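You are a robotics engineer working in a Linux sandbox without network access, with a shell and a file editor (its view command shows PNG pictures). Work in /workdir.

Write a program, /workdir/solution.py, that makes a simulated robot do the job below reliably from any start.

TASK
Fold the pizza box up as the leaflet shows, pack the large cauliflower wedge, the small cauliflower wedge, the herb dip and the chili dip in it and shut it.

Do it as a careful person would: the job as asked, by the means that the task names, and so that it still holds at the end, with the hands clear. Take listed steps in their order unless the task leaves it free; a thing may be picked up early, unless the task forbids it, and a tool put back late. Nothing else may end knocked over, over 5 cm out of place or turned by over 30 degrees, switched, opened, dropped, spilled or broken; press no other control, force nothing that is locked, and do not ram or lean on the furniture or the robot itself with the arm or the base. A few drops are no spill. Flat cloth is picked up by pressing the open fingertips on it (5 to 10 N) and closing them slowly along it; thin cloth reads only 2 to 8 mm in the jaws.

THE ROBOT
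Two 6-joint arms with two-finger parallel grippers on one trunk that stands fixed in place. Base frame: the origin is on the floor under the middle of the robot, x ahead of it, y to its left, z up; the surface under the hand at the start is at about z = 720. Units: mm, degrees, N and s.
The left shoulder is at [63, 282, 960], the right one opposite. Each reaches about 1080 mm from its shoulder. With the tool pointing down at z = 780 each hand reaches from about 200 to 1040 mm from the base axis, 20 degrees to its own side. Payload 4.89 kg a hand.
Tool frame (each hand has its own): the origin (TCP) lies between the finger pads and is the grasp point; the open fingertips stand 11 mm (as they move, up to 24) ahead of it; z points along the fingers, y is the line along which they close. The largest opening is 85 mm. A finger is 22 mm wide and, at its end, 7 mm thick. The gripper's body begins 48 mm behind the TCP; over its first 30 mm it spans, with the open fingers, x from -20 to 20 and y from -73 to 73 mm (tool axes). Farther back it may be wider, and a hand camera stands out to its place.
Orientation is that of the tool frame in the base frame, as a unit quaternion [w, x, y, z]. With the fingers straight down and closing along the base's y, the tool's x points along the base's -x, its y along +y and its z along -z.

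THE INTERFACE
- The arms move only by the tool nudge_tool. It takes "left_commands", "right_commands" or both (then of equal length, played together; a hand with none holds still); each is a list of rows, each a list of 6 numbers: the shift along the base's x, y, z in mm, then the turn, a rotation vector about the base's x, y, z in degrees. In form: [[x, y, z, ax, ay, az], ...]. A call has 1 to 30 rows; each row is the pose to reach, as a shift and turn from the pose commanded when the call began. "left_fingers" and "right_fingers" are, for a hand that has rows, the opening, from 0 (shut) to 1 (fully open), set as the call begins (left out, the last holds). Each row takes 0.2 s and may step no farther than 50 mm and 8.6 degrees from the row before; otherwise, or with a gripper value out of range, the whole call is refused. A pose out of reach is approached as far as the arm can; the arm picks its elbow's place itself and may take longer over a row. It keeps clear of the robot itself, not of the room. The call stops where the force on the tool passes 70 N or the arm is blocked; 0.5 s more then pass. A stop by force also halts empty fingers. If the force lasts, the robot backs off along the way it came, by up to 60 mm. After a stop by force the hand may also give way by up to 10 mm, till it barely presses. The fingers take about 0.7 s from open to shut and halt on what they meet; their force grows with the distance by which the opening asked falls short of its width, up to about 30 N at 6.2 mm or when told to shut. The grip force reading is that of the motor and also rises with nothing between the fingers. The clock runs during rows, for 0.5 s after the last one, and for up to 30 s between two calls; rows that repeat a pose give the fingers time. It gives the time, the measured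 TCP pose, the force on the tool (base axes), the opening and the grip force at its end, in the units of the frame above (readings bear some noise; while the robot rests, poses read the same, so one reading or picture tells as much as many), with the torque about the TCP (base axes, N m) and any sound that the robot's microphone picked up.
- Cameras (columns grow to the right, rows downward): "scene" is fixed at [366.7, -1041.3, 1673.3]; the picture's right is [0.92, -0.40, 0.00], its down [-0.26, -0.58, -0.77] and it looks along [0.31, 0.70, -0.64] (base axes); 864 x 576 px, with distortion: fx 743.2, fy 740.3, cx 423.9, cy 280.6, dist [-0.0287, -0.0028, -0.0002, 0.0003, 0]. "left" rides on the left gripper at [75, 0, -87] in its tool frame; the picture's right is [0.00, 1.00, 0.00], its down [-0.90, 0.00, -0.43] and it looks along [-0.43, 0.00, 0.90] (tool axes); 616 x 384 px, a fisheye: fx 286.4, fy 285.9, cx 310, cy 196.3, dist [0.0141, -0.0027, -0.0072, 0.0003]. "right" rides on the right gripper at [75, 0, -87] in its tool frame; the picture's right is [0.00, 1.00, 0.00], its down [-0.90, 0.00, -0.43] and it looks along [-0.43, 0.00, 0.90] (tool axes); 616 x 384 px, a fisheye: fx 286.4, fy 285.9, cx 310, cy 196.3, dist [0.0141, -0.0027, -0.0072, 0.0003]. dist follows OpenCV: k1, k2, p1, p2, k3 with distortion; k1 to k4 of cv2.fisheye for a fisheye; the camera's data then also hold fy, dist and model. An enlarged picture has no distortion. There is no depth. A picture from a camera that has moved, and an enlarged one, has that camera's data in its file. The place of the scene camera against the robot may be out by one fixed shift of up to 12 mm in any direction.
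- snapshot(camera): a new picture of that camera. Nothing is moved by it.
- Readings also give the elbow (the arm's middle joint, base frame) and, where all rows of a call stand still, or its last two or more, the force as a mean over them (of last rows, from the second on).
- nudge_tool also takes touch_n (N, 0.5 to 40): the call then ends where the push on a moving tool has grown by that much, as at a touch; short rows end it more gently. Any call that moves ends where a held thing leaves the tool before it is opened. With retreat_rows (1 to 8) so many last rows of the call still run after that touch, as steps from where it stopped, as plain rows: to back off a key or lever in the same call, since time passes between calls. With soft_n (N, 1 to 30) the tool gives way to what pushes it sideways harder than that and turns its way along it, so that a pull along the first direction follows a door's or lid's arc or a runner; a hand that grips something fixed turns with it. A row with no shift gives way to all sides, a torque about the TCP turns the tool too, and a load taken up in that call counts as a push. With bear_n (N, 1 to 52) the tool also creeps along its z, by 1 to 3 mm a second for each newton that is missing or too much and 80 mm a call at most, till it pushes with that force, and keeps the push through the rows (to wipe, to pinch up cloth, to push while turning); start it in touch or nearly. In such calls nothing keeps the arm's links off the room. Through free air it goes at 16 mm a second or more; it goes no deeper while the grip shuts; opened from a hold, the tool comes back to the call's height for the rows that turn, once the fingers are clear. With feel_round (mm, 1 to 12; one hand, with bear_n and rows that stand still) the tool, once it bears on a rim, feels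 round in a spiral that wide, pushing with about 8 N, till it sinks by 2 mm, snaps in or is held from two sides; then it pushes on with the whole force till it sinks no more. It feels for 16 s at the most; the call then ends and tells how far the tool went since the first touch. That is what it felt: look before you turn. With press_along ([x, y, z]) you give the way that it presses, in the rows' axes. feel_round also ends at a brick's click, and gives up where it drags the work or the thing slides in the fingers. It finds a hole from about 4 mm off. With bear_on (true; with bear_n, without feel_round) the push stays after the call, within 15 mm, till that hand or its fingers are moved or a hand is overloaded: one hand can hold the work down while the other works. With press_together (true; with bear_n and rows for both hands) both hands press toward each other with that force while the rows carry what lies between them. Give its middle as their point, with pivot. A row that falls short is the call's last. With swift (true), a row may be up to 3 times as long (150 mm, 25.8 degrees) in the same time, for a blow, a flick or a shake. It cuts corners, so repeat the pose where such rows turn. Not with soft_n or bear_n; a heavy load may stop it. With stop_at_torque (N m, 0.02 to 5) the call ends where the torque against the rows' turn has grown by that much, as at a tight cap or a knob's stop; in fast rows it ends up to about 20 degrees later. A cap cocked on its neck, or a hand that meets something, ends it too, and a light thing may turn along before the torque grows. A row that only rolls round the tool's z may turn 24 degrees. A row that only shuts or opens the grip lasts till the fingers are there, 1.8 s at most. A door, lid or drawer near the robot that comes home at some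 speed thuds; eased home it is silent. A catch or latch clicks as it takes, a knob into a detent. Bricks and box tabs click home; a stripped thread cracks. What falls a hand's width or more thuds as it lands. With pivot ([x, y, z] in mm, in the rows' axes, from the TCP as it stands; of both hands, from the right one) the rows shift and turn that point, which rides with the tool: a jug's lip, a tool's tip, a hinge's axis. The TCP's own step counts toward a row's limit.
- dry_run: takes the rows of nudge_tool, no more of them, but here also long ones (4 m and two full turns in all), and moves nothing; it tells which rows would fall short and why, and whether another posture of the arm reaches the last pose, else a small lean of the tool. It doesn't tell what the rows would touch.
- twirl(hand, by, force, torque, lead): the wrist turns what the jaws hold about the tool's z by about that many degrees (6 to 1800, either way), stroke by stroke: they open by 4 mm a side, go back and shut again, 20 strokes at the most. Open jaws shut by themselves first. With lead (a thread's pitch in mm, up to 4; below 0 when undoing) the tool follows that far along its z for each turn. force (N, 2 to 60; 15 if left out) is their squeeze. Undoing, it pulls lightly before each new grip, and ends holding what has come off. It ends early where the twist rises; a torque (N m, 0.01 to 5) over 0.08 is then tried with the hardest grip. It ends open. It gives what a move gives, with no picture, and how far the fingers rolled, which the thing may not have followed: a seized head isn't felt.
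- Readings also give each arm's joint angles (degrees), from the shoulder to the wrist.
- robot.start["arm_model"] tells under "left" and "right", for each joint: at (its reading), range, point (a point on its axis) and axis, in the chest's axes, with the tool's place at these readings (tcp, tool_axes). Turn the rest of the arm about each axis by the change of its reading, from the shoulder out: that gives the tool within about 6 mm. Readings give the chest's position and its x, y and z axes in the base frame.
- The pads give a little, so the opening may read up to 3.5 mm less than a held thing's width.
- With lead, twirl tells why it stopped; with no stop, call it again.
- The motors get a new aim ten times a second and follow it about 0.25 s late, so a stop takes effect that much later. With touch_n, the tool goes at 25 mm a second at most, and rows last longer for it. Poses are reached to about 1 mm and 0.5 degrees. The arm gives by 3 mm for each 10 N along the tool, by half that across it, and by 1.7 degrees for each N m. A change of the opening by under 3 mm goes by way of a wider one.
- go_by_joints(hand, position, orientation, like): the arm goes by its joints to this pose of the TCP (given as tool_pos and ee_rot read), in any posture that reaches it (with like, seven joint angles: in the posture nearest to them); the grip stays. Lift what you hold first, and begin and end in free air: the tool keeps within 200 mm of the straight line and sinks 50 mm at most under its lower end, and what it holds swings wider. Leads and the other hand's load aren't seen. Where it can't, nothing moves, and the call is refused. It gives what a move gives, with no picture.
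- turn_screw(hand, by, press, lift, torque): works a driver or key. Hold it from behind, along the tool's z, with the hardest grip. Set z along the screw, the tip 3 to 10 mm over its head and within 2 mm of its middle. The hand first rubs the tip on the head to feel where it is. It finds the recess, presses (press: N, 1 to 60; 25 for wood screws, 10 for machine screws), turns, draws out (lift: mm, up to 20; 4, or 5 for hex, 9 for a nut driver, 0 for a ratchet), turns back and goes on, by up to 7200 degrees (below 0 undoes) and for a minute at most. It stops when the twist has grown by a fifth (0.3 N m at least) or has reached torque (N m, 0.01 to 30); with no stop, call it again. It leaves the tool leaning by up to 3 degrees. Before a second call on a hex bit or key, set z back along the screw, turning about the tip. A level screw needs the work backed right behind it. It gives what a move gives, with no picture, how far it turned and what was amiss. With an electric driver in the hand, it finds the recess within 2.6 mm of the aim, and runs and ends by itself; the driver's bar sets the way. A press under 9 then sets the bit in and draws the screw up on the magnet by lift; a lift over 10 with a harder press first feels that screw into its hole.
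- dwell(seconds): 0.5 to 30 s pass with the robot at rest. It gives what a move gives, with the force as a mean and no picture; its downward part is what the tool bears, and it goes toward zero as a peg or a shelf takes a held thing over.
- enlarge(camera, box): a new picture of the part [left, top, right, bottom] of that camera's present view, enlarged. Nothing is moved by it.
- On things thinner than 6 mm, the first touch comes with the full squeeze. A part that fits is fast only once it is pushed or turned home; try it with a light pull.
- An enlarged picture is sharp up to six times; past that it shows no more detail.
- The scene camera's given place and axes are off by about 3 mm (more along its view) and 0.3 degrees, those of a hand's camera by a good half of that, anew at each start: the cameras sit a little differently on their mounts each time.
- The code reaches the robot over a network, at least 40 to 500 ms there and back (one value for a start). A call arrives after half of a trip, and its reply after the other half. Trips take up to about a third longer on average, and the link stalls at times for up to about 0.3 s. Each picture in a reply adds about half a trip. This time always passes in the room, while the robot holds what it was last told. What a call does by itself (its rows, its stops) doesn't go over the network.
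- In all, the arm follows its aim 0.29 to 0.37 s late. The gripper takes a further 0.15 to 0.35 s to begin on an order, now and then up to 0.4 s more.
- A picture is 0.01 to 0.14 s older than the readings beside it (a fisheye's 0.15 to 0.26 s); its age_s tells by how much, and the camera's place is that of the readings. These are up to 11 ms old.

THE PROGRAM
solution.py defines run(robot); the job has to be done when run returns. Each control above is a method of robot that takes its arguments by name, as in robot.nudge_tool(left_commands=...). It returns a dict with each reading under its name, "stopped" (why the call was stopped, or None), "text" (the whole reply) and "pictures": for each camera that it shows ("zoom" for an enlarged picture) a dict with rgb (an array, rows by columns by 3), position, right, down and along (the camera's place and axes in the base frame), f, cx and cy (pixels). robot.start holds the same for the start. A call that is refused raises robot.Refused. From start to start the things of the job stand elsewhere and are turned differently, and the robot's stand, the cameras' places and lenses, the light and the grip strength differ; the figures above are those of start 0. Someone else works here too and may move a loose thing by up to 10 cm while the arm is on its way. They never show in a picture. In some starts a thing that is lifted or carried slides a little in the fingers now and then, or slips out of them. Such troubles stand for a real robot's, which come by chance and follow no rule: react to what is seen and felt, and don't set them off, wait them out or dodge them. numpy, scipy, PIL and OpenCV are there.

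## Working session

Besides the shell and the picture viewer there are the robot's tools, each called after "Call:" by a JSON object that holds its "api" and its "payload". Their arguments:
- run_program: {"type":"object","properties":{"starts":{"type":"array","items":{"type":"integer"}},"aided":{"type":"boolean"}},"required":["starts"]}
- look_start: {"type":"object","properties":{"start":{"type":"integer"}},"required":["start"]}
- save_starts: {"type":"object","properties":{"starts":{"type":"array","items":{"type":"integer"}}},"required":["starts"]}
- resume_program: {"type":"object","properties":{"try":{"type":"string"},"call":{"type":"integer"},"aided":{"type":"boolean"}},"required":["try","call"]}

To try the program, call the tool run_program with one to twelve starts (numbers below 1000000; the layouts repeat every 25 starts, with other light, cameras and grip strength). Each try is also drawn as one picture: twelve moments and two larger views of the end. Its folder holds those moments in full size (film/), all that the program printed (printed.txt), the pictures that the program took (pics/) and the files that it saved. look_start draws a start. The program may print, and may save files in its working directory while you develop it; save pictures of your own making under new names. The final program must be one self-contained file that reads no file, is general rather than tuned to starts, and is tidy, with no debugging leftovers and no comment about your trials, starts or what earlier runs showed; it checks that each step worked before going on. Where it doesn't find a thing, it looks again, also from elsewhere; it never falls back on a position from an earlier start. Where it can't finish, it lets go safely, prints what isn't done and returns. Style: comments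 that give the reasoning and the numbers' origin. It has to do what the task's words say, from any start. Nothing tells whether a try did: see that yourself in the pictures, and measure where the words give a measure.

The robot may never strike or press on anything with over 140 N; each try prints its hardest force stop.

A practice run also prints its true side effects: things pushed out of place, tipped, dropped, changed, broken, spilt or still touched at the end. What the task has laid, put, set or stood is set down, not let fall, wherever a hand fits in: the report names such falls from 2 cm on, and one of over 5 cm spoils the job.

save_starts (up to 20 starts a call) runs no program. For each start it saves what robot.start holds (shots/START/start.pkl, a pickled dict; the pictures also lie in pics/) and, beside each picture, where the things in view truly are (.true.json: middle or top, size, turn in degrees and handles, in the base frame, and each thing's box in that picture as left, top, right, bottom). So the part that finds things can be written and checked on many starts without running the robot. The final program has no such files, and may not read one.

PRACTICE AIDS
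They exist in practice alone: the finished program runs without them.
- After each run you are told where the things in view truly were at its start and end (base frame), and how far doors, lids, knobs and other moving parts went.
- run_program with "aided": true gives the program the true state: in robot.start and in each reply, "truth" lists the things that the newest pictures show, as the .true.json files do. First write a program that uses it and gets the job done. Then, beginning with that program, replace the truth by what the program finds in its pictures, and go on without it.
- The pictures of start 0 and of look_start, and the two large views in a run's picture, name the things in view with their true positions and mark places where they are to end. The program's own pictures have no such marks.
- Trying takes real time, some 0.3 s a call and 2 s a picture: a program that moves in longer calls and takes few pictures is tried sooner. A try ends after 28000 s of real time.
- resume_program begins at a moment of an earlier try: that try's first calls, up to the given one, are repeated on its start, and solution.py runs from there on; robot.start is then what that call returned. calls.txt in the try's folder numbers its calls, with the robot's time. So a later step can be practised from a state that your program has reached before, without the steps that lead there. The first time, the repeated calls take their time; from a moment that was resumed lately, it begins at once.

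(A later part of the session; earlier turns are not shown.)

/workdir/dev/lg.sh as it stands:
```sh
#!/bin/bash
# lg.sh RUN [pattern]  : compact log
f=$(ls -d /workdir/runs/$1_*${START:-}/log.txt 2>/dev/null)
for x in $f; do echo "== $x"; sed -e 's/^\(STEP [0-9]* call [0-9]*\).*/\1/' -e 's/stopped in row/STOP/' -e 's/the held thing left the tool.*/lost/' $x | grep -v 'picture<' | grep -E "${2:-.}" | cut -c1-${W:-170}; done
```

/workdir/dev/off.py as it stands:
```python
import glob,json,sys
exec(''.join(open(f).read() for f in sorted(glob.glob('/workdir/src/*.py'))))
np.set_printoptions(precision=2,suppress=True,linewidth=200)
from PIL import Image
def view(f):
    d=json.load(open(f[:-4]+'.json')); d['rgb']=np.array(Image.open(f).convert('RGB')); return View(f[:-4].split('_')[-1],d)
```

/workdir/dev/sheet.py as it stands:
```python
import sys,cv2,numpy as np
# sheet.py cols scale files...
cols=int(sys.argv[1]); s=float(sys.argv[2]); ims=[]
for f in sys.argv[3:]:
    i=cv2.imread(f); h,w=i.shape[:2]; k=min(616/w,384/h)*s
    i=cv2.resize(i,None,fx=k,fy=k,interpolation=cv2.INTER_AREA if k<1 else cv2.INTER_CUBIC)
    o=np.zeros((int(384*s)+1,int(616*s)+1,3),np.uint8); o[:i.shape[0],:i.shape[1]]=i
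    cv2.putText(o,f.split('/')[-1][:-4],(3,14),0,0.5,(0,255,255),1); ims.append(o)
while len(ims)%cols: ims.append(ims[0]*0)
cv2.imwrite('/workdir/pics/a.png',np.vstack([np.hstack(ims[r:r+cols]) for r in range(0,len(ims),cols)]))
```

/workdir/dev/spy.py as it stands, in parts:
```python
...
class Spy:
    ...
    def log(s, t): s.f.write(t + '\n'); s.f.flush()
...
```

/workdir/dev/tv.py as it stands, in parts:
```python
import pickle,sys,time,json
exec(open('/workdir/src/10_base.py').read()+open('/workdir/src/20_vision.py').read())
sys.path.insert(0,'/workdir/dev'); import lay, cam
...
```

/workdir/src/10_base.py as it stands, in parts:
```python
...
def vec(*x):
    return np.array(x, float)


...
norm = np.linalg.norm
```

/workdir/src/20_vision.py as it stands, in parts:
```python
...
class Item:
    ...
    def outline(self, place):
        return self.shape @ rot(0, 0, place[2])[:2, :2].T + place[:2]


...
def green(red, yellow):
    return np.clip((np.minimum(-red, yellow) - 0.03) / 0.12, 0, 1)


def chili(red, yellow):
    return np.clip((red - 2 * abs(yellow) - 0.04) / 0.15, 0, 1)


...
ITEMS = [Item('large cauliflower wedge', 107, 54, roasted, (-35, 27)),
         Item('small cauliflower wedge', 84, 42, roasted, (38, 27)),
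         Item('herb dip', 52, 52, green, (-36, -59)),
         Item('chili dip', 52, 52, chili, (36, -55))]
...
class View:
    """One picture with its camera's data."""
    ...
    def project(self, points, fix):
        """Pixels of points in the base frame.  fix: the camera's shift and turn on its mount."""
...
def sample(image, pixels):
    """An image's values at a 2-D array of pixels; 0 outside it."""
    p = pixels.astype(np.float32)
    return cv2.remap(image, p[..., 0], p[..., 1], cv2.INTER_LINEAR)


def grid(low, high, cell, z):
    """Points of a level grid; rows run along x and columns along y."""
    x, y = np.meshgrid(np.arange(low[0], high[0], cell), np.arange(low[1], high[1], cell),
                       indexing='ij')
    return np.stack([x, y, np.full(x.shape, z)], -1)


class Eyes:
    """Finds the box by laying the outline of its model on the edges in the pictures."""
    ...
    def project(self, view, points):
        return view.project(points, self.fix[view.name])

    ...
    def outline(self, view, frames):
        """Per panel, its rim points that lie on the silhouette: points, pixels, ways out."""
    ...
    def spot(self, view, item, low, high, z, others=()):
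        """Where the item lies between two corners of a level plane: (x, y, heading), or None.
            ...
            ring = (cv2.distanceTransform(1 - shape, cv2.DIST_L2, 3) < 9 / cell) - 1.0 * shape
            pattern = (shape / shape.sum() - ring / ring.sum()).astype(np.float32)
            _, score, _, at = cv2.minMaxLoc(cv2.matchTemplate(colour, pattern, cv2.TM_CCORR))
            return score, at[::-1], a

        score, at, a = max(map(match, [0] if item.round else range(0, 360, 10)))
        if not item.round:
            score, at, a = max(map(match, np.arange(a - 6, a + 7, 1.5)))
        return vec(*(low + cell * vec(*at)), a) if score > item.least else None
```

```bash
cd /workdir; START=start0 W=190 dev/lg.sh 050 | awk '/STEP 1/{exit}1' | sed 's/large c.*//' | head -48; START=start1 W=190 dev/lg.sh 050 | awk '/STEP 4/{p=1} /STEP 5/{p=0} p' | sed 's/large c.*//' | head -32; ls runs/050_start1/pics/*.png | wc -l; grep -n 'snapshot' runs/050_start1/calls.txt | awk -F'[: ]' '{print $2}' | tr '\n' ' '; ls runs/050_start1/pics | grep png | tr '\n' ' '
```

```text
== /workdir/runs/050_start0/log.txt
STEP 0 call 0
      SEEN  [726.3 -59.   -0.5] [567 591] 
#1 4s over<find_edge<set_out L[-272.3 268.2  38.5] e[-0.1 0.4 -0. ] F[0.5 0. -0.9] g0.0 
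#2 6s find_edge<set_out L[-272.1 268.3  15.9] e[0.1 0.5 0.4] F[-0.1 0.7 0.5] g0.0 
#3 10s find_edge<set_out L[-200.4 269.1  14.4] e[-188.2  -0.8  -1.1] F[-0.7 -0.3 0.5] g0.0 TOUCH
#4 11s find_edge<set_out L[-216.3 268.9  15.5] e[-0.9 0.4 -0.1] F[-0.3 0.5 0.4] g0.0 
#5 13s look<set_out R[37.4 -161.9 234.1] e[-1.3 -1.9 -0.9] F[-1. -0.5 -0.4] g85.2 
      TRUE box [728.0, -59.0, 721.0] -1 tilt 0 |  
      SEEN  [726.  -61.   -0.6] [248 249] 
#7 15s rise<slide<settle L[-216.4 272.9 120.3] e[-0.7 2.7 0.3] F[0.3 -0.1 0.4] g0.0 
#8 20s slide<settle<set_out L[-0.2 51.5 32.1] e[-0.2 -0.3 -0.6] F[1. -0.1 0.8] g55.6 R[ 0.6 -253.4  33.4] e[0.6 0. -0.2] F[-0.4 -1.  0.4] g55.2 
#9 21s feel<slide<settle L[1. 50.9 25.4] e[1.1 -0.8 12.9] F[0.4 1.6 -0.1] g55.6 TOUCH
#10 23s feel<slide<settle R[ 0.7 -253.4  24.4] e[0.6 0. 10.9] F[0.4 -0.4 0.8] g55.2 TOUCH
#11 25s slide<settle<set_out L[0.9 50.9 24.9] e[1. -0.8 6.5] F[-1.1 -0.1 13.4] g56.0 R[ 1.6 -253.4  23.4] e[1.5 0. 6. ] F[-0.4 -0.8 14.9] g54.8 
#12 27s slide<settle<set_out L[-10.1 48.5 25.7] e[67.1 25.6 7.3] F[1.5 1.2 1.2] g54.7 R[-9.6 -257.9  24.5] e[64.4 24.3 7.1] F[-0.6 1.3 -0.3] g59.0 STOP 3 (right hand): lost
#13 28s slide<settle<set_out L[-14.3 46.1 25.2] e[62.8 23.1 6.8] F[-0.1 0.2 5.5] g55.3 R[-10.6 -258.2  24.8] e[63.4 24.  7.4] F[1.5 1. 3.2] g54.1 STOP 3 (right hand): the force on the tool p
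#14 30s grip<let_go L[-14.  46.4 25.5] e[0.3 0.3 0.3] F[0.6 0.1 0. ] g68.1 
#15 33s grip<let_go R[-10.4 -257.6  23.5] e[0.2 0.6 -1.3] F[-0.5 -0.5 0.7] g67.1 
#16 34s rise<let_go L[-14.  47.4 117.3] e[0.3 1.2 -2.7] F[0.7 -0.1 0. ] g68.1 R[-11.3 -257.8 120.4] e[-0.8 0.2 0.4] F[0.6 -0.5 -0.7] g67.1 
#17 38s look<set_out L[37.2 130.9 232.7] e[-1.8 0.9 -2.3] F[-1.4 -0.2 0.6] g84.6 R[38.3 -159.8 232.9] e[-0.7 0.2 -2.1] F[0.3 0.3 -0.3] g85.1 
      TRUE box [714.0, -68.0, 721.0] -1 tilt 0 | 
      TRUE box [714.0, -68.0, 721.0] -1 tilt 0 | 
      SEEN  [712.1 -65.5  -0.8] [433 485] 
#20 43s slide<settle<set_out L[0.5 52.7 31.6] e[0.5 0.9 -1.1] F[-0.3 -0.7 0.9] g55.0 R[ 0.8 -252.9  32.3] e[0.8 0.5 -1.3] F[-0.2 -0.3 0.2] g55.4 
#21 44s feel<slide<settle L[0.7 52.7 25.5] e[0.5 0.7 13.1] F[0.1 -0.2 1. ] g55.4 TOUCH
#22 46s feel<slide<settle R[ 0.8 -253.1  24.3] e[0.6 0.2 11.1] F[0.8 0. 1. ] g55.4 TOUCH
#23 47s slide<settle<set_out L[0.7 52.8 25. ] e[0.5 0.8 6.5] F[0.4 -1.2 11.9] g56.0 R[ 1.6 -253.1  23.6] e[1.4 0.2 6.3] F[-1.1 0.9 13.5] g56.5 
#24 50s slide<settle<set_out L[-60.3 28.4 25.5] e[3. 0.9 7. ] F[1.7 0.4 1.4] g55.5 R[-56.2 -277.1  24.2] e[2.6 0.7 6.9] F[0.7 0.1 2.5] g54.7 STOP 8 (right hand): lost
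#25 52s slide<settle<set_out L[-60.7 28.5 24.4] e[2.6 0.9 5.9] F[2.1 3.2 13.8] g57.0 R[-56.7 -277.3  23.8] e[2.1 0.5 6.5] F[1.7 4.7 17.9] g54.7 
#26 53s slide<settle<set_out L[-0.8 51.6 27.7] e[-0.9 -0.4 -10.8] F[0.1 0.2 -0.6] g55.1 R[ 0.9 -253.8  26.3] e[0.7 -0.4 -11. ] F[-0.4 -0.2 0.2] g55.6 STOP 2 (left hand): lost
#27 54s slide<settle<set_out L[0.2 52.3 38.9] e[0.1 0.3 0.4] F[0.3 0.1 -0.2] g55.1 R[-0.4 -253.1  38.1] e[-0.6 0.3 0.8] F[1. -0.3 -0.1] g55.6 
#28 55s rise<look<settle L[0.1 53.2 120.4] e[-0.  1.1 0.4] F[0.5 -0.1 -0.2] g55.1 R[-2.8 -254.6 122.1] e[-2.8 -1.3 2.1] F[0.6 -0.4 -0.4] g55.6 
#29 57s look<settle<set_out L[-0.8 132.2 235.4] e[-0.8 2.2 0.4] F[-0.4 1.6 -0.3] g84.6 R[-1.1 -289.6 237. ] e[-1.1 0.4 2. ] F[0.3 0.1 1.3] g85.2 
      TRUE box [659.0, -89.0, 721.0] 1 tilt 0 | 
      TRUE box [659.0, -89.0, 721.0] 1 tilt 0 | 
      SEEN  [659.5 -87.8   1.3] [471 549] 
#32 61s slide<settle<set_out L[-0.3 51.6 33.2] e[-0.3 -0.2 0.5] F[0.6 0.4 0. ] g54.8 R[ 1.5 -251.8  33.2] e[1.5 1.6 -0.4] F[0.1 -0.6 0.4] g55.1 
#33 63s feel<slide<settle L[-0.2 51.7 25.4] e[-0.2 -0.1 12.6] F[0.5 -0.1 1.5] g54.8 TOUCH
#34 64s feel<slide<settle R[ 1.6 -252.  24.4] e[1.2 1. 10.9] F[0.8 -0.6 0.8] g55.1 TOUCH
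#35 66s slide<settle<set_out L[0.1 51.5 24.8] e[0.1 -0.3 6.4] F[-1.2 0.7 13.2] g56.1 R[ 2.7 -251.7  23.6] e[2.3 1.3 6.2] F[-3.  2.5 15. ] g56.7 
#36 68s slide<settle<set_out L[-4.1 51.7 25.7] e[5.2 1. 7.3] F[0. 1.1 1.6] g54.8 R[-7.2 -252.1  23.9] e[8.4 1.9 6.5] F[0.4 -0.8 0.8] g59.3 STOP 4 (right hand): lost
#37 70s slide<settle<set_out L[-6.8 50.7 24.6] e[2.6 0. 6.2] F[3.8 0.9 12.4] g56.8 R[-12.5 -253.5  23.4] e[3. 0.5 6. ] F[1.4 1.5 14. ] g56.5 
#38 71s slide<settle<set_out L[-0.7 50.8 28.6] e[-0.6 -0.9 -9.8] F[-0.8 1.  1.1] g54.9 R[ 0.4 -253.  28.7] e[0.  0.1 -8.7] F[0. 0.3 0.8] g54.9 STOP 2 (left hand): lost
#39 73s slide<settle<set_out L[-0.7 50.7 37.8] e[-0.6 -1. -0.6] F[-0.4 -0.8 0.6] g54.9 R[-0.2 -252.5  37. ] e[-0.6 0.6 -0.4] F[-0.4 -0.1 -0.6] g54.9 
#40 74s rise<look<settle L[0.3 52. 120.2] e[0.5 0.5 0.2] F[-0.3 0.5 -0.8] g54.9 R[ 0. -254.8 119.2] e[-0.2 -1.9 -0.8] F[-0.1 -0.6 0. ] g54.9 
#41 76s look<settle<set_out L[0.4 129.6 234.4] e[0.4 -0.4 -0.6] F[-0.4 0.2 -0.3] g84.7 R[ 0.2 -291.7 235.2] e[0.2 -1.7 0.2] F[-0.4 0.2 -0.2] g85.1 
      TRUE box [652.0, -91.0, 722.0] 1 tilt 0 | 
STEP 4 call 156
#157 341s hold<back_up R[53.9 -160.6 233.9] e[-1.1 -0.6 -1.1] F[-0.4 -0. -0.3] g84.7 
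#158 345s over<hold<back_up L[0.7 55.1 34.1] e[0.7 1.7 1.1] F[0.5 -1.2 -0.6] g55.2 
#159 347s feel<hold<back_up L[0.1 54.6 25.4] e[-0.1 0.8 12.1] F[0.2 0.6 1.7] g55.2 TOUCH
#160 349s bear<hold<back_up L[0.9 54.6 24.4] e[0.7 0.8 -1. ] F[-6.2 0.5 41.2] g57.6 
#161 351s look<hold<back_up R[54. -160.8 235. ] e[-1. -0.8 0. ] F[0.7 -0.8 -0.3] g84.7 
      TRUE box [707.0, -94.0, 721.0] -1 tilt 0 | RS=89.8
      SEEN  [705.8 -94.5  -1.1] [213 231] 
#163 355s over<lift_edge<bend R[-0.7 -376.4  21.9] e[-0.7 -0.8 -1.4] F[0.4 -0.1 -0.3] g84.7 
#164 356s feel<lift_edge<bend R[-1. -376.1  13.1] e[-0.9 -0.3 8.2] F[-0.5 1.4 1.9] g84.7 TOUCH
#165 357s lift_edge<bend<back_up R[-1.4 -370.  12.9] e[-1.2 -1.2 0.8] F[-0.5 -2.2 2.9] g85.3 
#166 358s lift_edge<bend<back_up R[-1.2 -368.6  13.1] e[-1. -1.3 1. ] F[-0.4 -1.3 1.1] g85.3 
#167 360s lift_edge<bend<back_up R[-1. -368.3  13. ] e[-0.6 -2.2 0.6] F[-1.2 -4.5 1.2] g85.3 
#168 361s lift_edge<bend<back_up R[-1. -368.2  12.9] e[-0.6 -3.6 0.5] F[-1.4 -8.8 0.5] g85.3 
#169 363s lift_edge<bend<back_up R[ 2.1 -363.5  31.7] e[2.1 -13.4 -10.1] F[-0.5 -1.1 -0.4] g84.9 STOP 5 (left hand): the force on the tool passed its limit at 70 N (the readings are from aft
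#170 365s grip<let_go L[2.4 57.1 25.8] e[-0.4 -0.  0. ] F[-0.4 0.3 0.3] g66.7 
#171 367s unload<rise<let_go L[1.8 55.9 31.3] e[-0.9 -1.1 -2.5] F[-1. -0.2 0.1] g66.7 
#172 368s rise<let_go L[2.4 54.7 121.5] e[-0. -2.1 1.5] F[-0.3 -0.2 0.9] g66.7 R[ 0.1 -365.5 120. ] e[-2.1 -1.9 0. ] F[-0.9 0.8 -0.1] g84.9 
#173 370s hold<back_up R[52.7 -158.8 237.6] e[-2.3 1.2 2.6] F[0.7 -0.6 0. ] g84.9 
#174 373s over<hold<back_up L[0.2 53.4 30.9] e[0.2 0. -2.1] F[-0.4 0.1 -0.3] g54.7 
#175 374s feel<hold<back_up L[0.4 53.3 25.8] e[0.3 -0.1 13.3] F[0.7 -0.2 0.9] g54.7 TOUCH
#176 377s bear<hold<back_up L[2.2 53. 24.1] e[2.1 -0.4 -1.7] F[-7.2 -0. 39.2] g58.4 
#177 379s look<hold<back_up R[52.6 -157.7 236.8] e[-2.4 2.3 1.8] F[0.4 0. -0.4] g84.9 
      TRUE box [709.0, -89.0, 721.0] -1 tilt 0 | 
      SEEN  [708.1 -89.8  -0.9] [237 254] 
#179 383s over<lift_edge<bend R[-0.9 -374.2  23.9] e[-0.9 1.4 0.6] F[-0.3 0.9 0.1] g84.9 
#180 384s feel<lift_edge<bend R[-0.6 -374.5  13.3] e[-0.3 0.8 7.9] F[-0.2 0.4 1.5] g84.9 TOUCH
#181 385s lift_edge<bend<back_up R[-1. -367.7  13. ] e[-0.7 0.6 0.7] F[-0.4 -4.8 2.6] g85.3 
#182 387s lift_edge<bend<back_up R[-1. -367.5  13. ] e[-0.7 -0.7 0.7] F[0.1 -6.6 2.1] g85.3 
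#183 388s lift_edge<bend<back_up R[-1. -367.2  12.8] e[-0.8 -1.9 0.5] F[-0. -12.1  1.9] g85.7 
#184 391s lift_edge<bend<back_up R[-1.4 -351.6  43.8] e[-1.4 -0.9 2. ] F[1.8 -6.7 2.4] g85.7 
#185 392s bend<back_up R[-2.8 -376.7  16.9] e[-2.8 -2.  1.6] F[0.4 -0.8 0.2] g84.8 
57
6 17 18 28 29 39 40 42 43 45 46 52 60 76 90 99 113 125 155 156 162 178 191 207 215 230 237 243 245 248 253 260 262 265 270 277 279 282 284 287 289 292 297 303 305 308 313 319 329 330 336 346 368 369 000_left.png 000_right.png 000_scene.png 008_right.png 022_left.png 023_right.png 035_left.png 036_right.png 049_left.png 050_right.png 052_left.png 053_right.png 056_left.png 057_right.png 065_right.png 076_right.png 096_right.png 115_right.png 125_left.png 142_left.png 156_left.png 189_left.png 190_right.png 197_right.png 214_right.png 228_right.png 246_right.png 255_right.png 271_right.png 279_right.png 285_left.png 288_left.png 291_left.png 296_right.png 303_left.png 306_left.png 309_left.png 314_right.png 321_left.png 323_left.png 327_left.png 329_left.png 332_left.png 334_left.png 337_left.png 342_right.png 349_left.png 351_left.png 354_left.png 359_right.png 365_left.png 376_left.png 377_right.png 383_right.png 394_right.png 417_left.png 418_right.png 
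```

Call:
{"api": "resume_program", "payload": {"try": "050_start3", "call": 77, "aided": true}}

```text
start 3: the program ran to its end; ended at 300 s after 37 calls; force stops 0; side effects: pizza box is still touched; picture: runs/051_start3/film.png
truly, at the start (base frame, mm): pizza box middle [728.0, -89.0, 721.0], turned 177.0 degrees; large cauliflower wedge middle [822.0, 237.0, 734.0], turned -94.0 degrees; pizza box inside top [728.0, -91.0, 723.0], turned 177.0 degrees; small cauliflower wedge middle [910.0, 229.0, 734.0], turned 86.0 degrees; herb dip middle [730.0, 283.0, 734.0], turned -94.0 degrees; chili dip middle [724.0, 201.0, 734.0], turned -94.0 degrees; door lever middle [489.0, 622.0, 1021.0], turned to -0.0 degrees (shut 0.0, open 40.0); pizza box right back ear middle [593.0, -215.0, 721.0], turned to 0.0 degrees (shut 90.0, open 0.0); pizza box right side middle [599.0, -83.0, 721.0], turned to -0.0 degrees (shut 90.0, open 0.0); pizza box right lid wing middle [597.0, -350.0, 721.0], turned to 0.0 degrees (shut 90.0, open 0.0); pizza box back wall middle [722.0, -223.0, 721.0], turned to -0.0 degrees (shut 90.0, open 0.0); pizza box lid middle [716.0, -352.0, 721.0], turned to 0.0 degrees (shut 90.0, open 0.0); pizza box right front ear middle [606.0, 50.0, 721.0], turned to -0.0 degrees (shut 90.0, open 0.0); pizza box left back ear middle [851.0, -227.0, 721.0], turned to 0.0 degrees (shut 90.0, open 0.0); door middle [200.0, 622.0, 999.0], turned to 0.0 degrees (shut 0.0, open 100.0); pizza box lid flap middle [710.0, -476.0, 721.0], turned to 0.0 degrees (shut 90.0, open 0.0)
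truly, at the end (base frame, mm): pizza box middle [706.0, -115.0, 721.0], turned 179.0 degrees; large cauliflower wedge middle [822.0, 237.0, 734.0], turned -94.0 degrees; pizza box inside top [706.0, -117.0, 723.0], turned 179.0 degrees; small cauliflower wedge middle [910.0, 229.0, 734.0], turned 86.0 degrees; herb dip middle [730.0, 283.0, 734.0], turned -94.0 degrees; chili dip middle [724.0, 201.0, 734.0], turned -94.0 degrees; pizza box back wall middle [704.0, -249.0, 721.0], turned to 0.2 degrees (shut 90.0, open 0.0); pizza box right back ear middle [631.0, -219.0, 750.0], turned to 85.9 degrees (shut 90.0, open 0.0); pizza box left back ear middle [781.0, -232.0, 750.0], turned to 64.4 degrees (shut 90.0, open 0.0); pizza box left side middle [809.0, -116.0, 749.0], turned to 87.5 degrees (shut 90.0, open 0.0); pizza box right side middle [604.0, -113.0, 749.0], turned to 87.5 degrees (shut 90.0, open 0.0); pizza box left front ear middle [781.0, -11.0, 750.0], turned to 87.0 degrees (shut 90.0, open 0.0); pizza box right front ear middle [634.0, -9.0, 750.0], turned to 86.9 degrees (shut 90.0, open 0.0); pizza box front wall middle [708.0, 19.0, 722.0], turned to 0.0 degrees (shut 90.0, open 0.0); pizza box wall top middle [709.0, 50.0, 722.0], turned to -0.0 degrees (shut 90.0, open 0.0); pizza box lid middle [702.0, -378.0, 722.0], turned to -0.2 degrees (shut 90.0, open 0.0)
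truly, parts that move: door lever turns from 0 (shut) to 40 (open) degrees: -0 at the start, -0 to -0 on the way, -0 at the end; pizza box right back ear turns from 90 (shut) to 0 (open) degrees: 0 at the start, -29.9 to 146.3 on the way, 85.9 at the end; pizza box right side turns from 90 (shut) to 0 (open) degrees: -0 at the start, -0 to 147.4 on the way, 87.5 at the end; pizza box right lid wing turns from 90 (shut) to 0 (open) degrees: 0 at the start, 0 to 0.1 on the way, 0.1 at the end; pizza box back wall turns from 90 (shut) to 0 (open) degrees: -0 at the start, -0 to 0.2 on the way, 0.2 at the end; pizza box lid turns from 90 (shut) to 0 (open) degrees: 0 at the start, -0.2 to 0 on the way, -0.2 at the end; pizza box right front ear turns from 90 (shut) to 0 (open) degrees: -0 at the start, -29.9 to 147.4 on the way, 86.9 at the end; pizza box left back ear turns from 90 (shut) to 0 (open) degrees: 0 at the start, -27.9 to 86.7 on the way, 64.4 at the end
ok
```

```bash
cd /workdir; grep TEXT runs/051_start3/log.txt | cut -c1-900; grep -h 'TEXT' runs/050_start3/log.txt | tail -1 | cut -c1-100;  START=start3 dev/lg.sh 050 | grep -B4 -A3 '^#225'; cd runs/050_start1/pics; python3 /workdir/dev/sheet.py 2 1 321_left.png 323_left.png 327_left.png 329_left.png 332_left.png 334_left.png
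```

```text
#84 197s over<ear<ears R[141.4 -139.4 110.5] e[-4.1 1.9 76.2] F[0.3 -0.7 -0.7] g0.1 TEXT right hand out of reach, approached as far as the arm can: row 12 (row 12: joint 6 at its end (1 is at the shoulder); short by 5.0 mm and 2.0 degrees)['stopped', 'text', 't', 'truth', 'pictures'][19.9, 54.6, 0.0, 76.8, 140.3, 66.1, -68.9][2.0, 54.4, 0.0, 54.5, 102.8, 89.6, -175.4]
#85 201s ear<ears R[120.2 -138.6  43. ] e[51.8 -59.1  9.4] F[-0.6 0.2 -0.9] g0.1 TEXT right hand out of reach, approached as far as the arm can: row 2 (row 2: joint 6 at its end (1 is at the shoulder); short by 10.0 mm and 1.0 degrees)['stopped', 'text', 't', 'truth', 'pictures'][19.9, 54.6, 0.0, 76.8, 140.3, 66.1, -68.9][2.3, 55.4, 0.0, 63.4, 113.2, 90.0, -175.5]
#225 588s look<pack L[50.3 -23. 232.5] e[-2.7 -3. -2.5] F[0.3 0. 0.1] g85.2 TEXT t: 588.1 left_tool_
#221 579s unload<rise<pack L[-1.4 -185.1  25.8] e[0.2 0.1 -6. ] F[1.  1.4 -0.3] g54.9 STOP 7 (left hand): lost
#222 581s unload<rise<pack L[-1.3 -185.3  31.7] e[0.3 -0.1 -0.1] F[-0.6 -0.5 0.7] g55.3 
#223 582s rise<pack L[-1.6 -186.2 119.9] e[-0.1 -1. -0.1] F[-0.  0.8 0. ] g54.9 
#224 584s pack R[53.8 -380.8 233.2] e[0.9 -0.8 -1.8] F[0.2 0.3 -0.1] g85.2 
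#225 588s look<pack L[50.3 -23. 232.5] e[-2.7 -3. -2.5] F[0.3 0. 0.1] g85.2 TEXT t: 588.1 left_tool_pos: [761.9, -139.9, 952.5] left_ee_rot: [0.008, 0.031, 0.999, -0.006]
      TRUE box [710.0, -115.0, 722.0] -1 tilt 0 | WT=89.1
      SEEN  [ 711.5 -114.7   -1. ] [237 241] flap=53 wing-=97 wing+=96
#227 593s survey<pack L[128.4 407.1 246.9] e[-1.6 -2.9 -3.1] F[0.6 -0.5 0. ] g84.8 
```

View /workdir/pics/a.png

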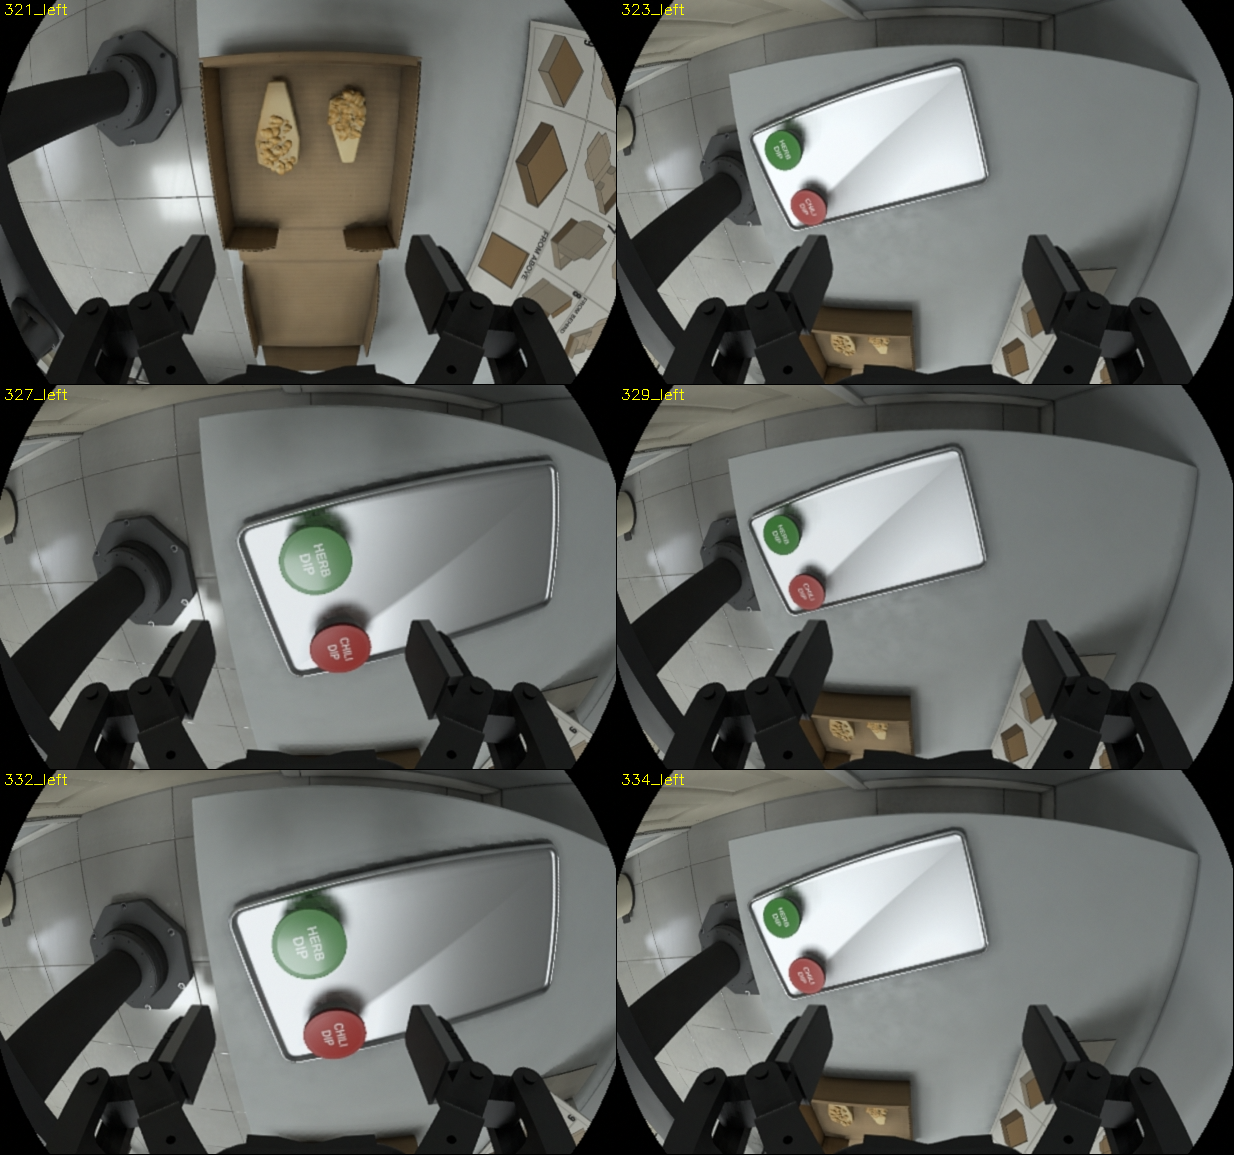

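```bash
cd /workdir; cat > /tmp/t.py <<'E'
exec(open('/workdir/dev/off.py').read())
e=Eyes()
v=view('/workdir/runs/050_start1/pics/327_left.png'); it=ITEMS[2]
m=vec(673,309); it.least=0
print(e.spot(v,it,m-90,m+90,742))
pixels=e.project(v,grid(m-90,m+90,1,742)); seen=v.logs[v.lit>0]
logs=sample(v.logs,pixels)-np.median(seen-seen[:,1:2],0); red=logs[...,0]-logs[...,1]; y=logs[...,1]-logs[...,2]
print(np.median(seen-seen[:,1:2],0)); print(red[55:130:5,55:130:5]); print(y[55:130:5,55:130:5])
E
python3 /tmp/t.py
```

```text
[673. 310.   0.]
[-0.03  0.   -0.01]
[[ 0.01  0.01  0.01  0.01  0.01  0.01  0.01  0.01  0.01  0.01  0.01  0.01  0.01  0.   -0.  ]
 [ 0.01  0.01  0.01  0.01  0.01  0.01  0.01  0.01  0.01  0.01  0.01  0.01  0.01  0.   -0.01]
 [ 0.01  0.01  0.01  0.01  0.01 -0.06 -0.14 -0.17 -0.18 -0.08  0.    0.01  0.01  0.01 -0.01]
 [ 0.01  0.01  0.01 -0.   -0.14 -0.09 -0.07 -0.08 -0.1  -0.17 -0.22 -0.06 -0.01  0.01 -0.02]
 [ 0.01  0.01  0.01 -0.13 -0.07 -0.06 -0.07 -0.08 -0.1  -0.17 -0.21 -0.25 -0.1  -0.07 -0.11]
 [ 0.01  0.01 -0.02 -0.11 -0.06 -0.07 -0.06 -0.06 -0.04 -0.17 -0.23 -0.27 -0.29 -0.16 -0.13]
 [ 0.01  0.01 -0.11 -0.08 -0.07 -0.07 -0.03 -0.04 -0.05 -0.19 -0.24 -0.29 -0.3  -0.3  -0.23]
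 [ 0.01  0.01 -0.13 -0.09 -0.08 -0.09 -0.09 -0.1  -0.08 -0.12 -0.21 -0.31 -0.32 -0.29 -0.28]
 [ 0.01  0.01 -0.1  -0.13 -0.12 -0.06 -0.06 -0.04 -0.09 -0.11 -0.22 -0.33 -0.33 -0.25 -0.24]
 [ 0.01  0.01 -0.01 -0.22 -0.19 -0.16 -0.15 -0.22 -0.25 -0.28 -0.31 -0.34 -0.37 -0.2  -0.17]
 [ 0.03  0.01  0.01 -0.15 -0.25 -0.25 -0.26 -0.28 -0.29 -0.32 -0.35 -0.34 -0.17 -0.16 -0.05]
 [ 0.04  0.01  0.01  0.   -0.17 -0.29 -0.32 -0.33 -0.35 -0.34 -0.34 -0.13 -0.06 -0.03 -0.01]
 [ 0.03  0.01  0.    0.01  0.01 -0.02 -0.16 -0.27 -0.21 -0.05 -0.   -0.01 -0.01 -0.    0.  ]
 [ 0.02  0.    0.01  0.    0.01  0.    0.    0.01 -0.    0.   -0.   -0.   -0.   -0.    0.01]
 [ 0.01  0.    0.    0.    0.01  0.    0.    0.    0.    0.    0.    0.   -0.   -0.   -0.  ]]
[[-0.02 -0.02 -0.02 -0.03 -0.02 -0.03 -0.02 -0.02 -0.02 -0.02 -0.03 -0.02 -0.02 -0.02  0.  ]
 [-0.02 -0.02 -0.03 -0.03 -0.02 -0.03 -0.02 -0.03 -0.02 -0.02 -0.02 -0.02 -0.02 -0.02  0.01]
 [-0.02 -0.02 -0.02 -0.02 -0.02  0.05  0.13  0.16  0.17  0.07 -0.02 -0.03 -0.02 -0.02  0.01]
 [-0.02 -0.02 -0.02 -0.01  0.13  0.08  0.05  0.06  0.08  0.16  0.22  0.04 -0.02 -0.02  0.02]
 [-0.02 -0.02 -0.02  0.11  0.05  0.05  0.05  0.06  0.09  0.16  0.21  0.26  0.08  0.04  0.09]
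 [-0.02 -0.03  0.01  0.1   0.05  0.05  0.05  0.05  0.03  0.17  0.23  0.28  0.32  0.15  0.12]
 [-0.03 -0.03  0.09  0.06  0.06  0.06  0.01  0.02  0.04  0.19  0.24  0.31  0.32  0.33  0.25]
 [-0.03 -0.03  0.12  0.06  0.07  0.07  0.07  0.09  0.06  0.12  0.21  0.33  0.35  0.33  0.3 ]
 [-0.03 -0.03  0.09  0.12  0.11  0.05  0.05  0.03  0.08  0.1   0.23  0.36  0.36  0.28  0.28]
 [-0.03 -0.03 -0.    0.22  0.2   0.16  0.15  0.22  0.26  0.29  0.33  0.37  0.41  0.24  0.16]
 [-0.03 -0.03 -0.03  0.14  0.25  0.26  0.27  0.29  0.32  0.34  0.38  0.37  0.2   0.2   0.03]
 [-0.02 -0.03 -0.02 -0.03  0.16  0.31  0.33  0.35  0.38  0.38  0.38  0.14  0.04  0.01 -0.02]
 [-0.02 -0.03 -0.02 -0.03 -0.03 -0.01  0.14  0.28  0.2   0.03 -0.02 -0.02 -0.02 -0.02 -0.03]
 [-0.02 -0.02 -0.03 -0.03 -0.03 -0.03 -0.03 -0.03 -0.03 -0.02 -0.02 -0.03 -0.02 -0.02 -0.03]
 [-0.03 -0.03 -0.03 -0.03 -0.03 -0.03 -0.03 -0.03 -0.03 -0.02 -0.03 -0.02 -0.02 -0.03 -0.02]]
```

```bash
cd /workdir; python3 - <<'E'
p='src/20_vision.py'; s=open(p).read()
s=s.replace("np.clip((np.minimum(-red, yellow) - 0.03) / 0.12, 0, 1)","np.clip((np.minimum(-red, yellow) - 0.02) / 0.08, 0, 1)")
s=s.replace("np.clip((red - 2 * abs(yellow) - 0.04) / 0.15, 0, 1)","np.clip((red - 2 * abs(yellow) - 0.03) / 0.1, 0, 1)")
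open(p,'w').write(s)
E
cat > dev/ts.py <<'E'
"""scores of true and false item matches on the left pictures of runs"""
import re
src=''.join(open(f).read() for f in sorted(__import__('glob').glob('/workdir/src/*.py')))
exec(open('/workdir/dev/off.py').read())
exec(src.replace("return vec(*(low + cell * vec(*at)), a) if score > item.least else None","return vec(*(low + cell * vec(*at)), a, score)"))
res={(i.name[:5],k):[] for i in ITEMS for k in (0,1)}
for run in sorted(sum((glob.glob(f'/workdir/runs/{a}*') for a in sys.argv[1:]),[])):
    pics=sorted(p for p in glob.glob(run+'/pics/*.png') if not p.split('/')[-1].startswith('000')); L=open(run+'/log.txt').read().split('\n')
    idx=[i for i,l in enumerate(L) if 'picture<' in l]; pics=pics[-len(idx):]; T={}; e=Eyes()
    for i,p in zip(idx,pics):
        for n,c in re.findall(r'(large|small c|herb|chili)[^(\[]*\((\[[^\]]*\])',L[i+1]): T[n[:5].strip()]=vec(*eval(c))
        if 'pack' not in L[i] or 'left' not in p: continue
        v=view(p); v=View('left',v.data); oth=[]
        for it in ITEMS:
            r=e.spot(v,it,v.position[:2]-(320,280),v.position[:2]+(320,200),742 if it.round else 735,oth); t=T.get(it.name[:5].strip())
            if t is None: continue
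            d=norm(r[:2]-t[:2]); ok=int(d<15); res[it.name[:5],ok].append((round(r[3],2),round(d,1),p[14:25]+p[-13:-9]))
            if ok: oth.append(it.outline(r))
for (n,k),r in res.items():
    r.sort(reverse=not k); print(n,'true' if k else 'false',len(r),[(float(a),float(b),c) for a,b,c in r[:5]])
E
python3 dev/ts.py 048 050
```

```text
large false 51 [(0.64, 544.8, '050_start0//307'), (0.5, 428.7, '048_start8//282'), (0.5, 361.1, '050_start2//301'), (0.49, 550.0, '050_start0//310'), (0.47, 357.9, '050_start2//298')]
large true 29 [(0.49, 1.4, '050_start3//273'), (0.57, 2.3, '048_start8//309'), (0.58, 2.0, '048_start8//276'), (0.58, 2.2, '048_start8//293'), (0.58, 3.3, '050_start0//339')]
small false 46 [(0.34, 528.5, '050_start1//303'), (0.31, 552.6, '048_start8//276'), (0.31, 485.6, '050_start2//295'), (0.22, 589.7, '050_start0//305'), (0.22, 482.8, '050_start3//289')]
small true 34 [(0.47, 3.2, '050_start2//283'), (0.52, 0.1, '048_start8//264'), (0.62, 5.1, '050_start1//309'), (0.65, 0.8, '048_start8//293'), (0.65, 4.0, '050_start3//291')]
herb  false 37 [(0.0, 870.0, '050_start2//277'), (0.0, 780.9, '050_start2//295'), (0.0, 779.2, '050_start2//313'), (0.0, 755.9, '050_start0//322'), (0.0, 719.2, '050_start3//326')]
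herb  true 43 [(0.49, 3.4, '050_start2//283'), (0.5, 4.1, '048_start8//264'), (0.57, 2.0, '050_start1//332'), (0.59, 0.8, '050_start1//327'), (0.6, 0.8, '050_start1//337')]
chili false 20 [(0.0, 974.6, '048_start8//259'), (0.0, 862.8, '048_start8//293'), (0.0, 842.4, '050_start2//295'), (0.0, 840.8, '050_start2//313'), (0.0, 839.2, '050_start2//330')]
chili true 60 [(0.57, 1.5, '050_start3//329'), (0.62, 1.4, '050_start1//354'), (0.64, 3.2, '050_start2//316'), (0.64, 3.3, '050_start1//309'), (0.65, 1.7, '048_start8//282')]
```

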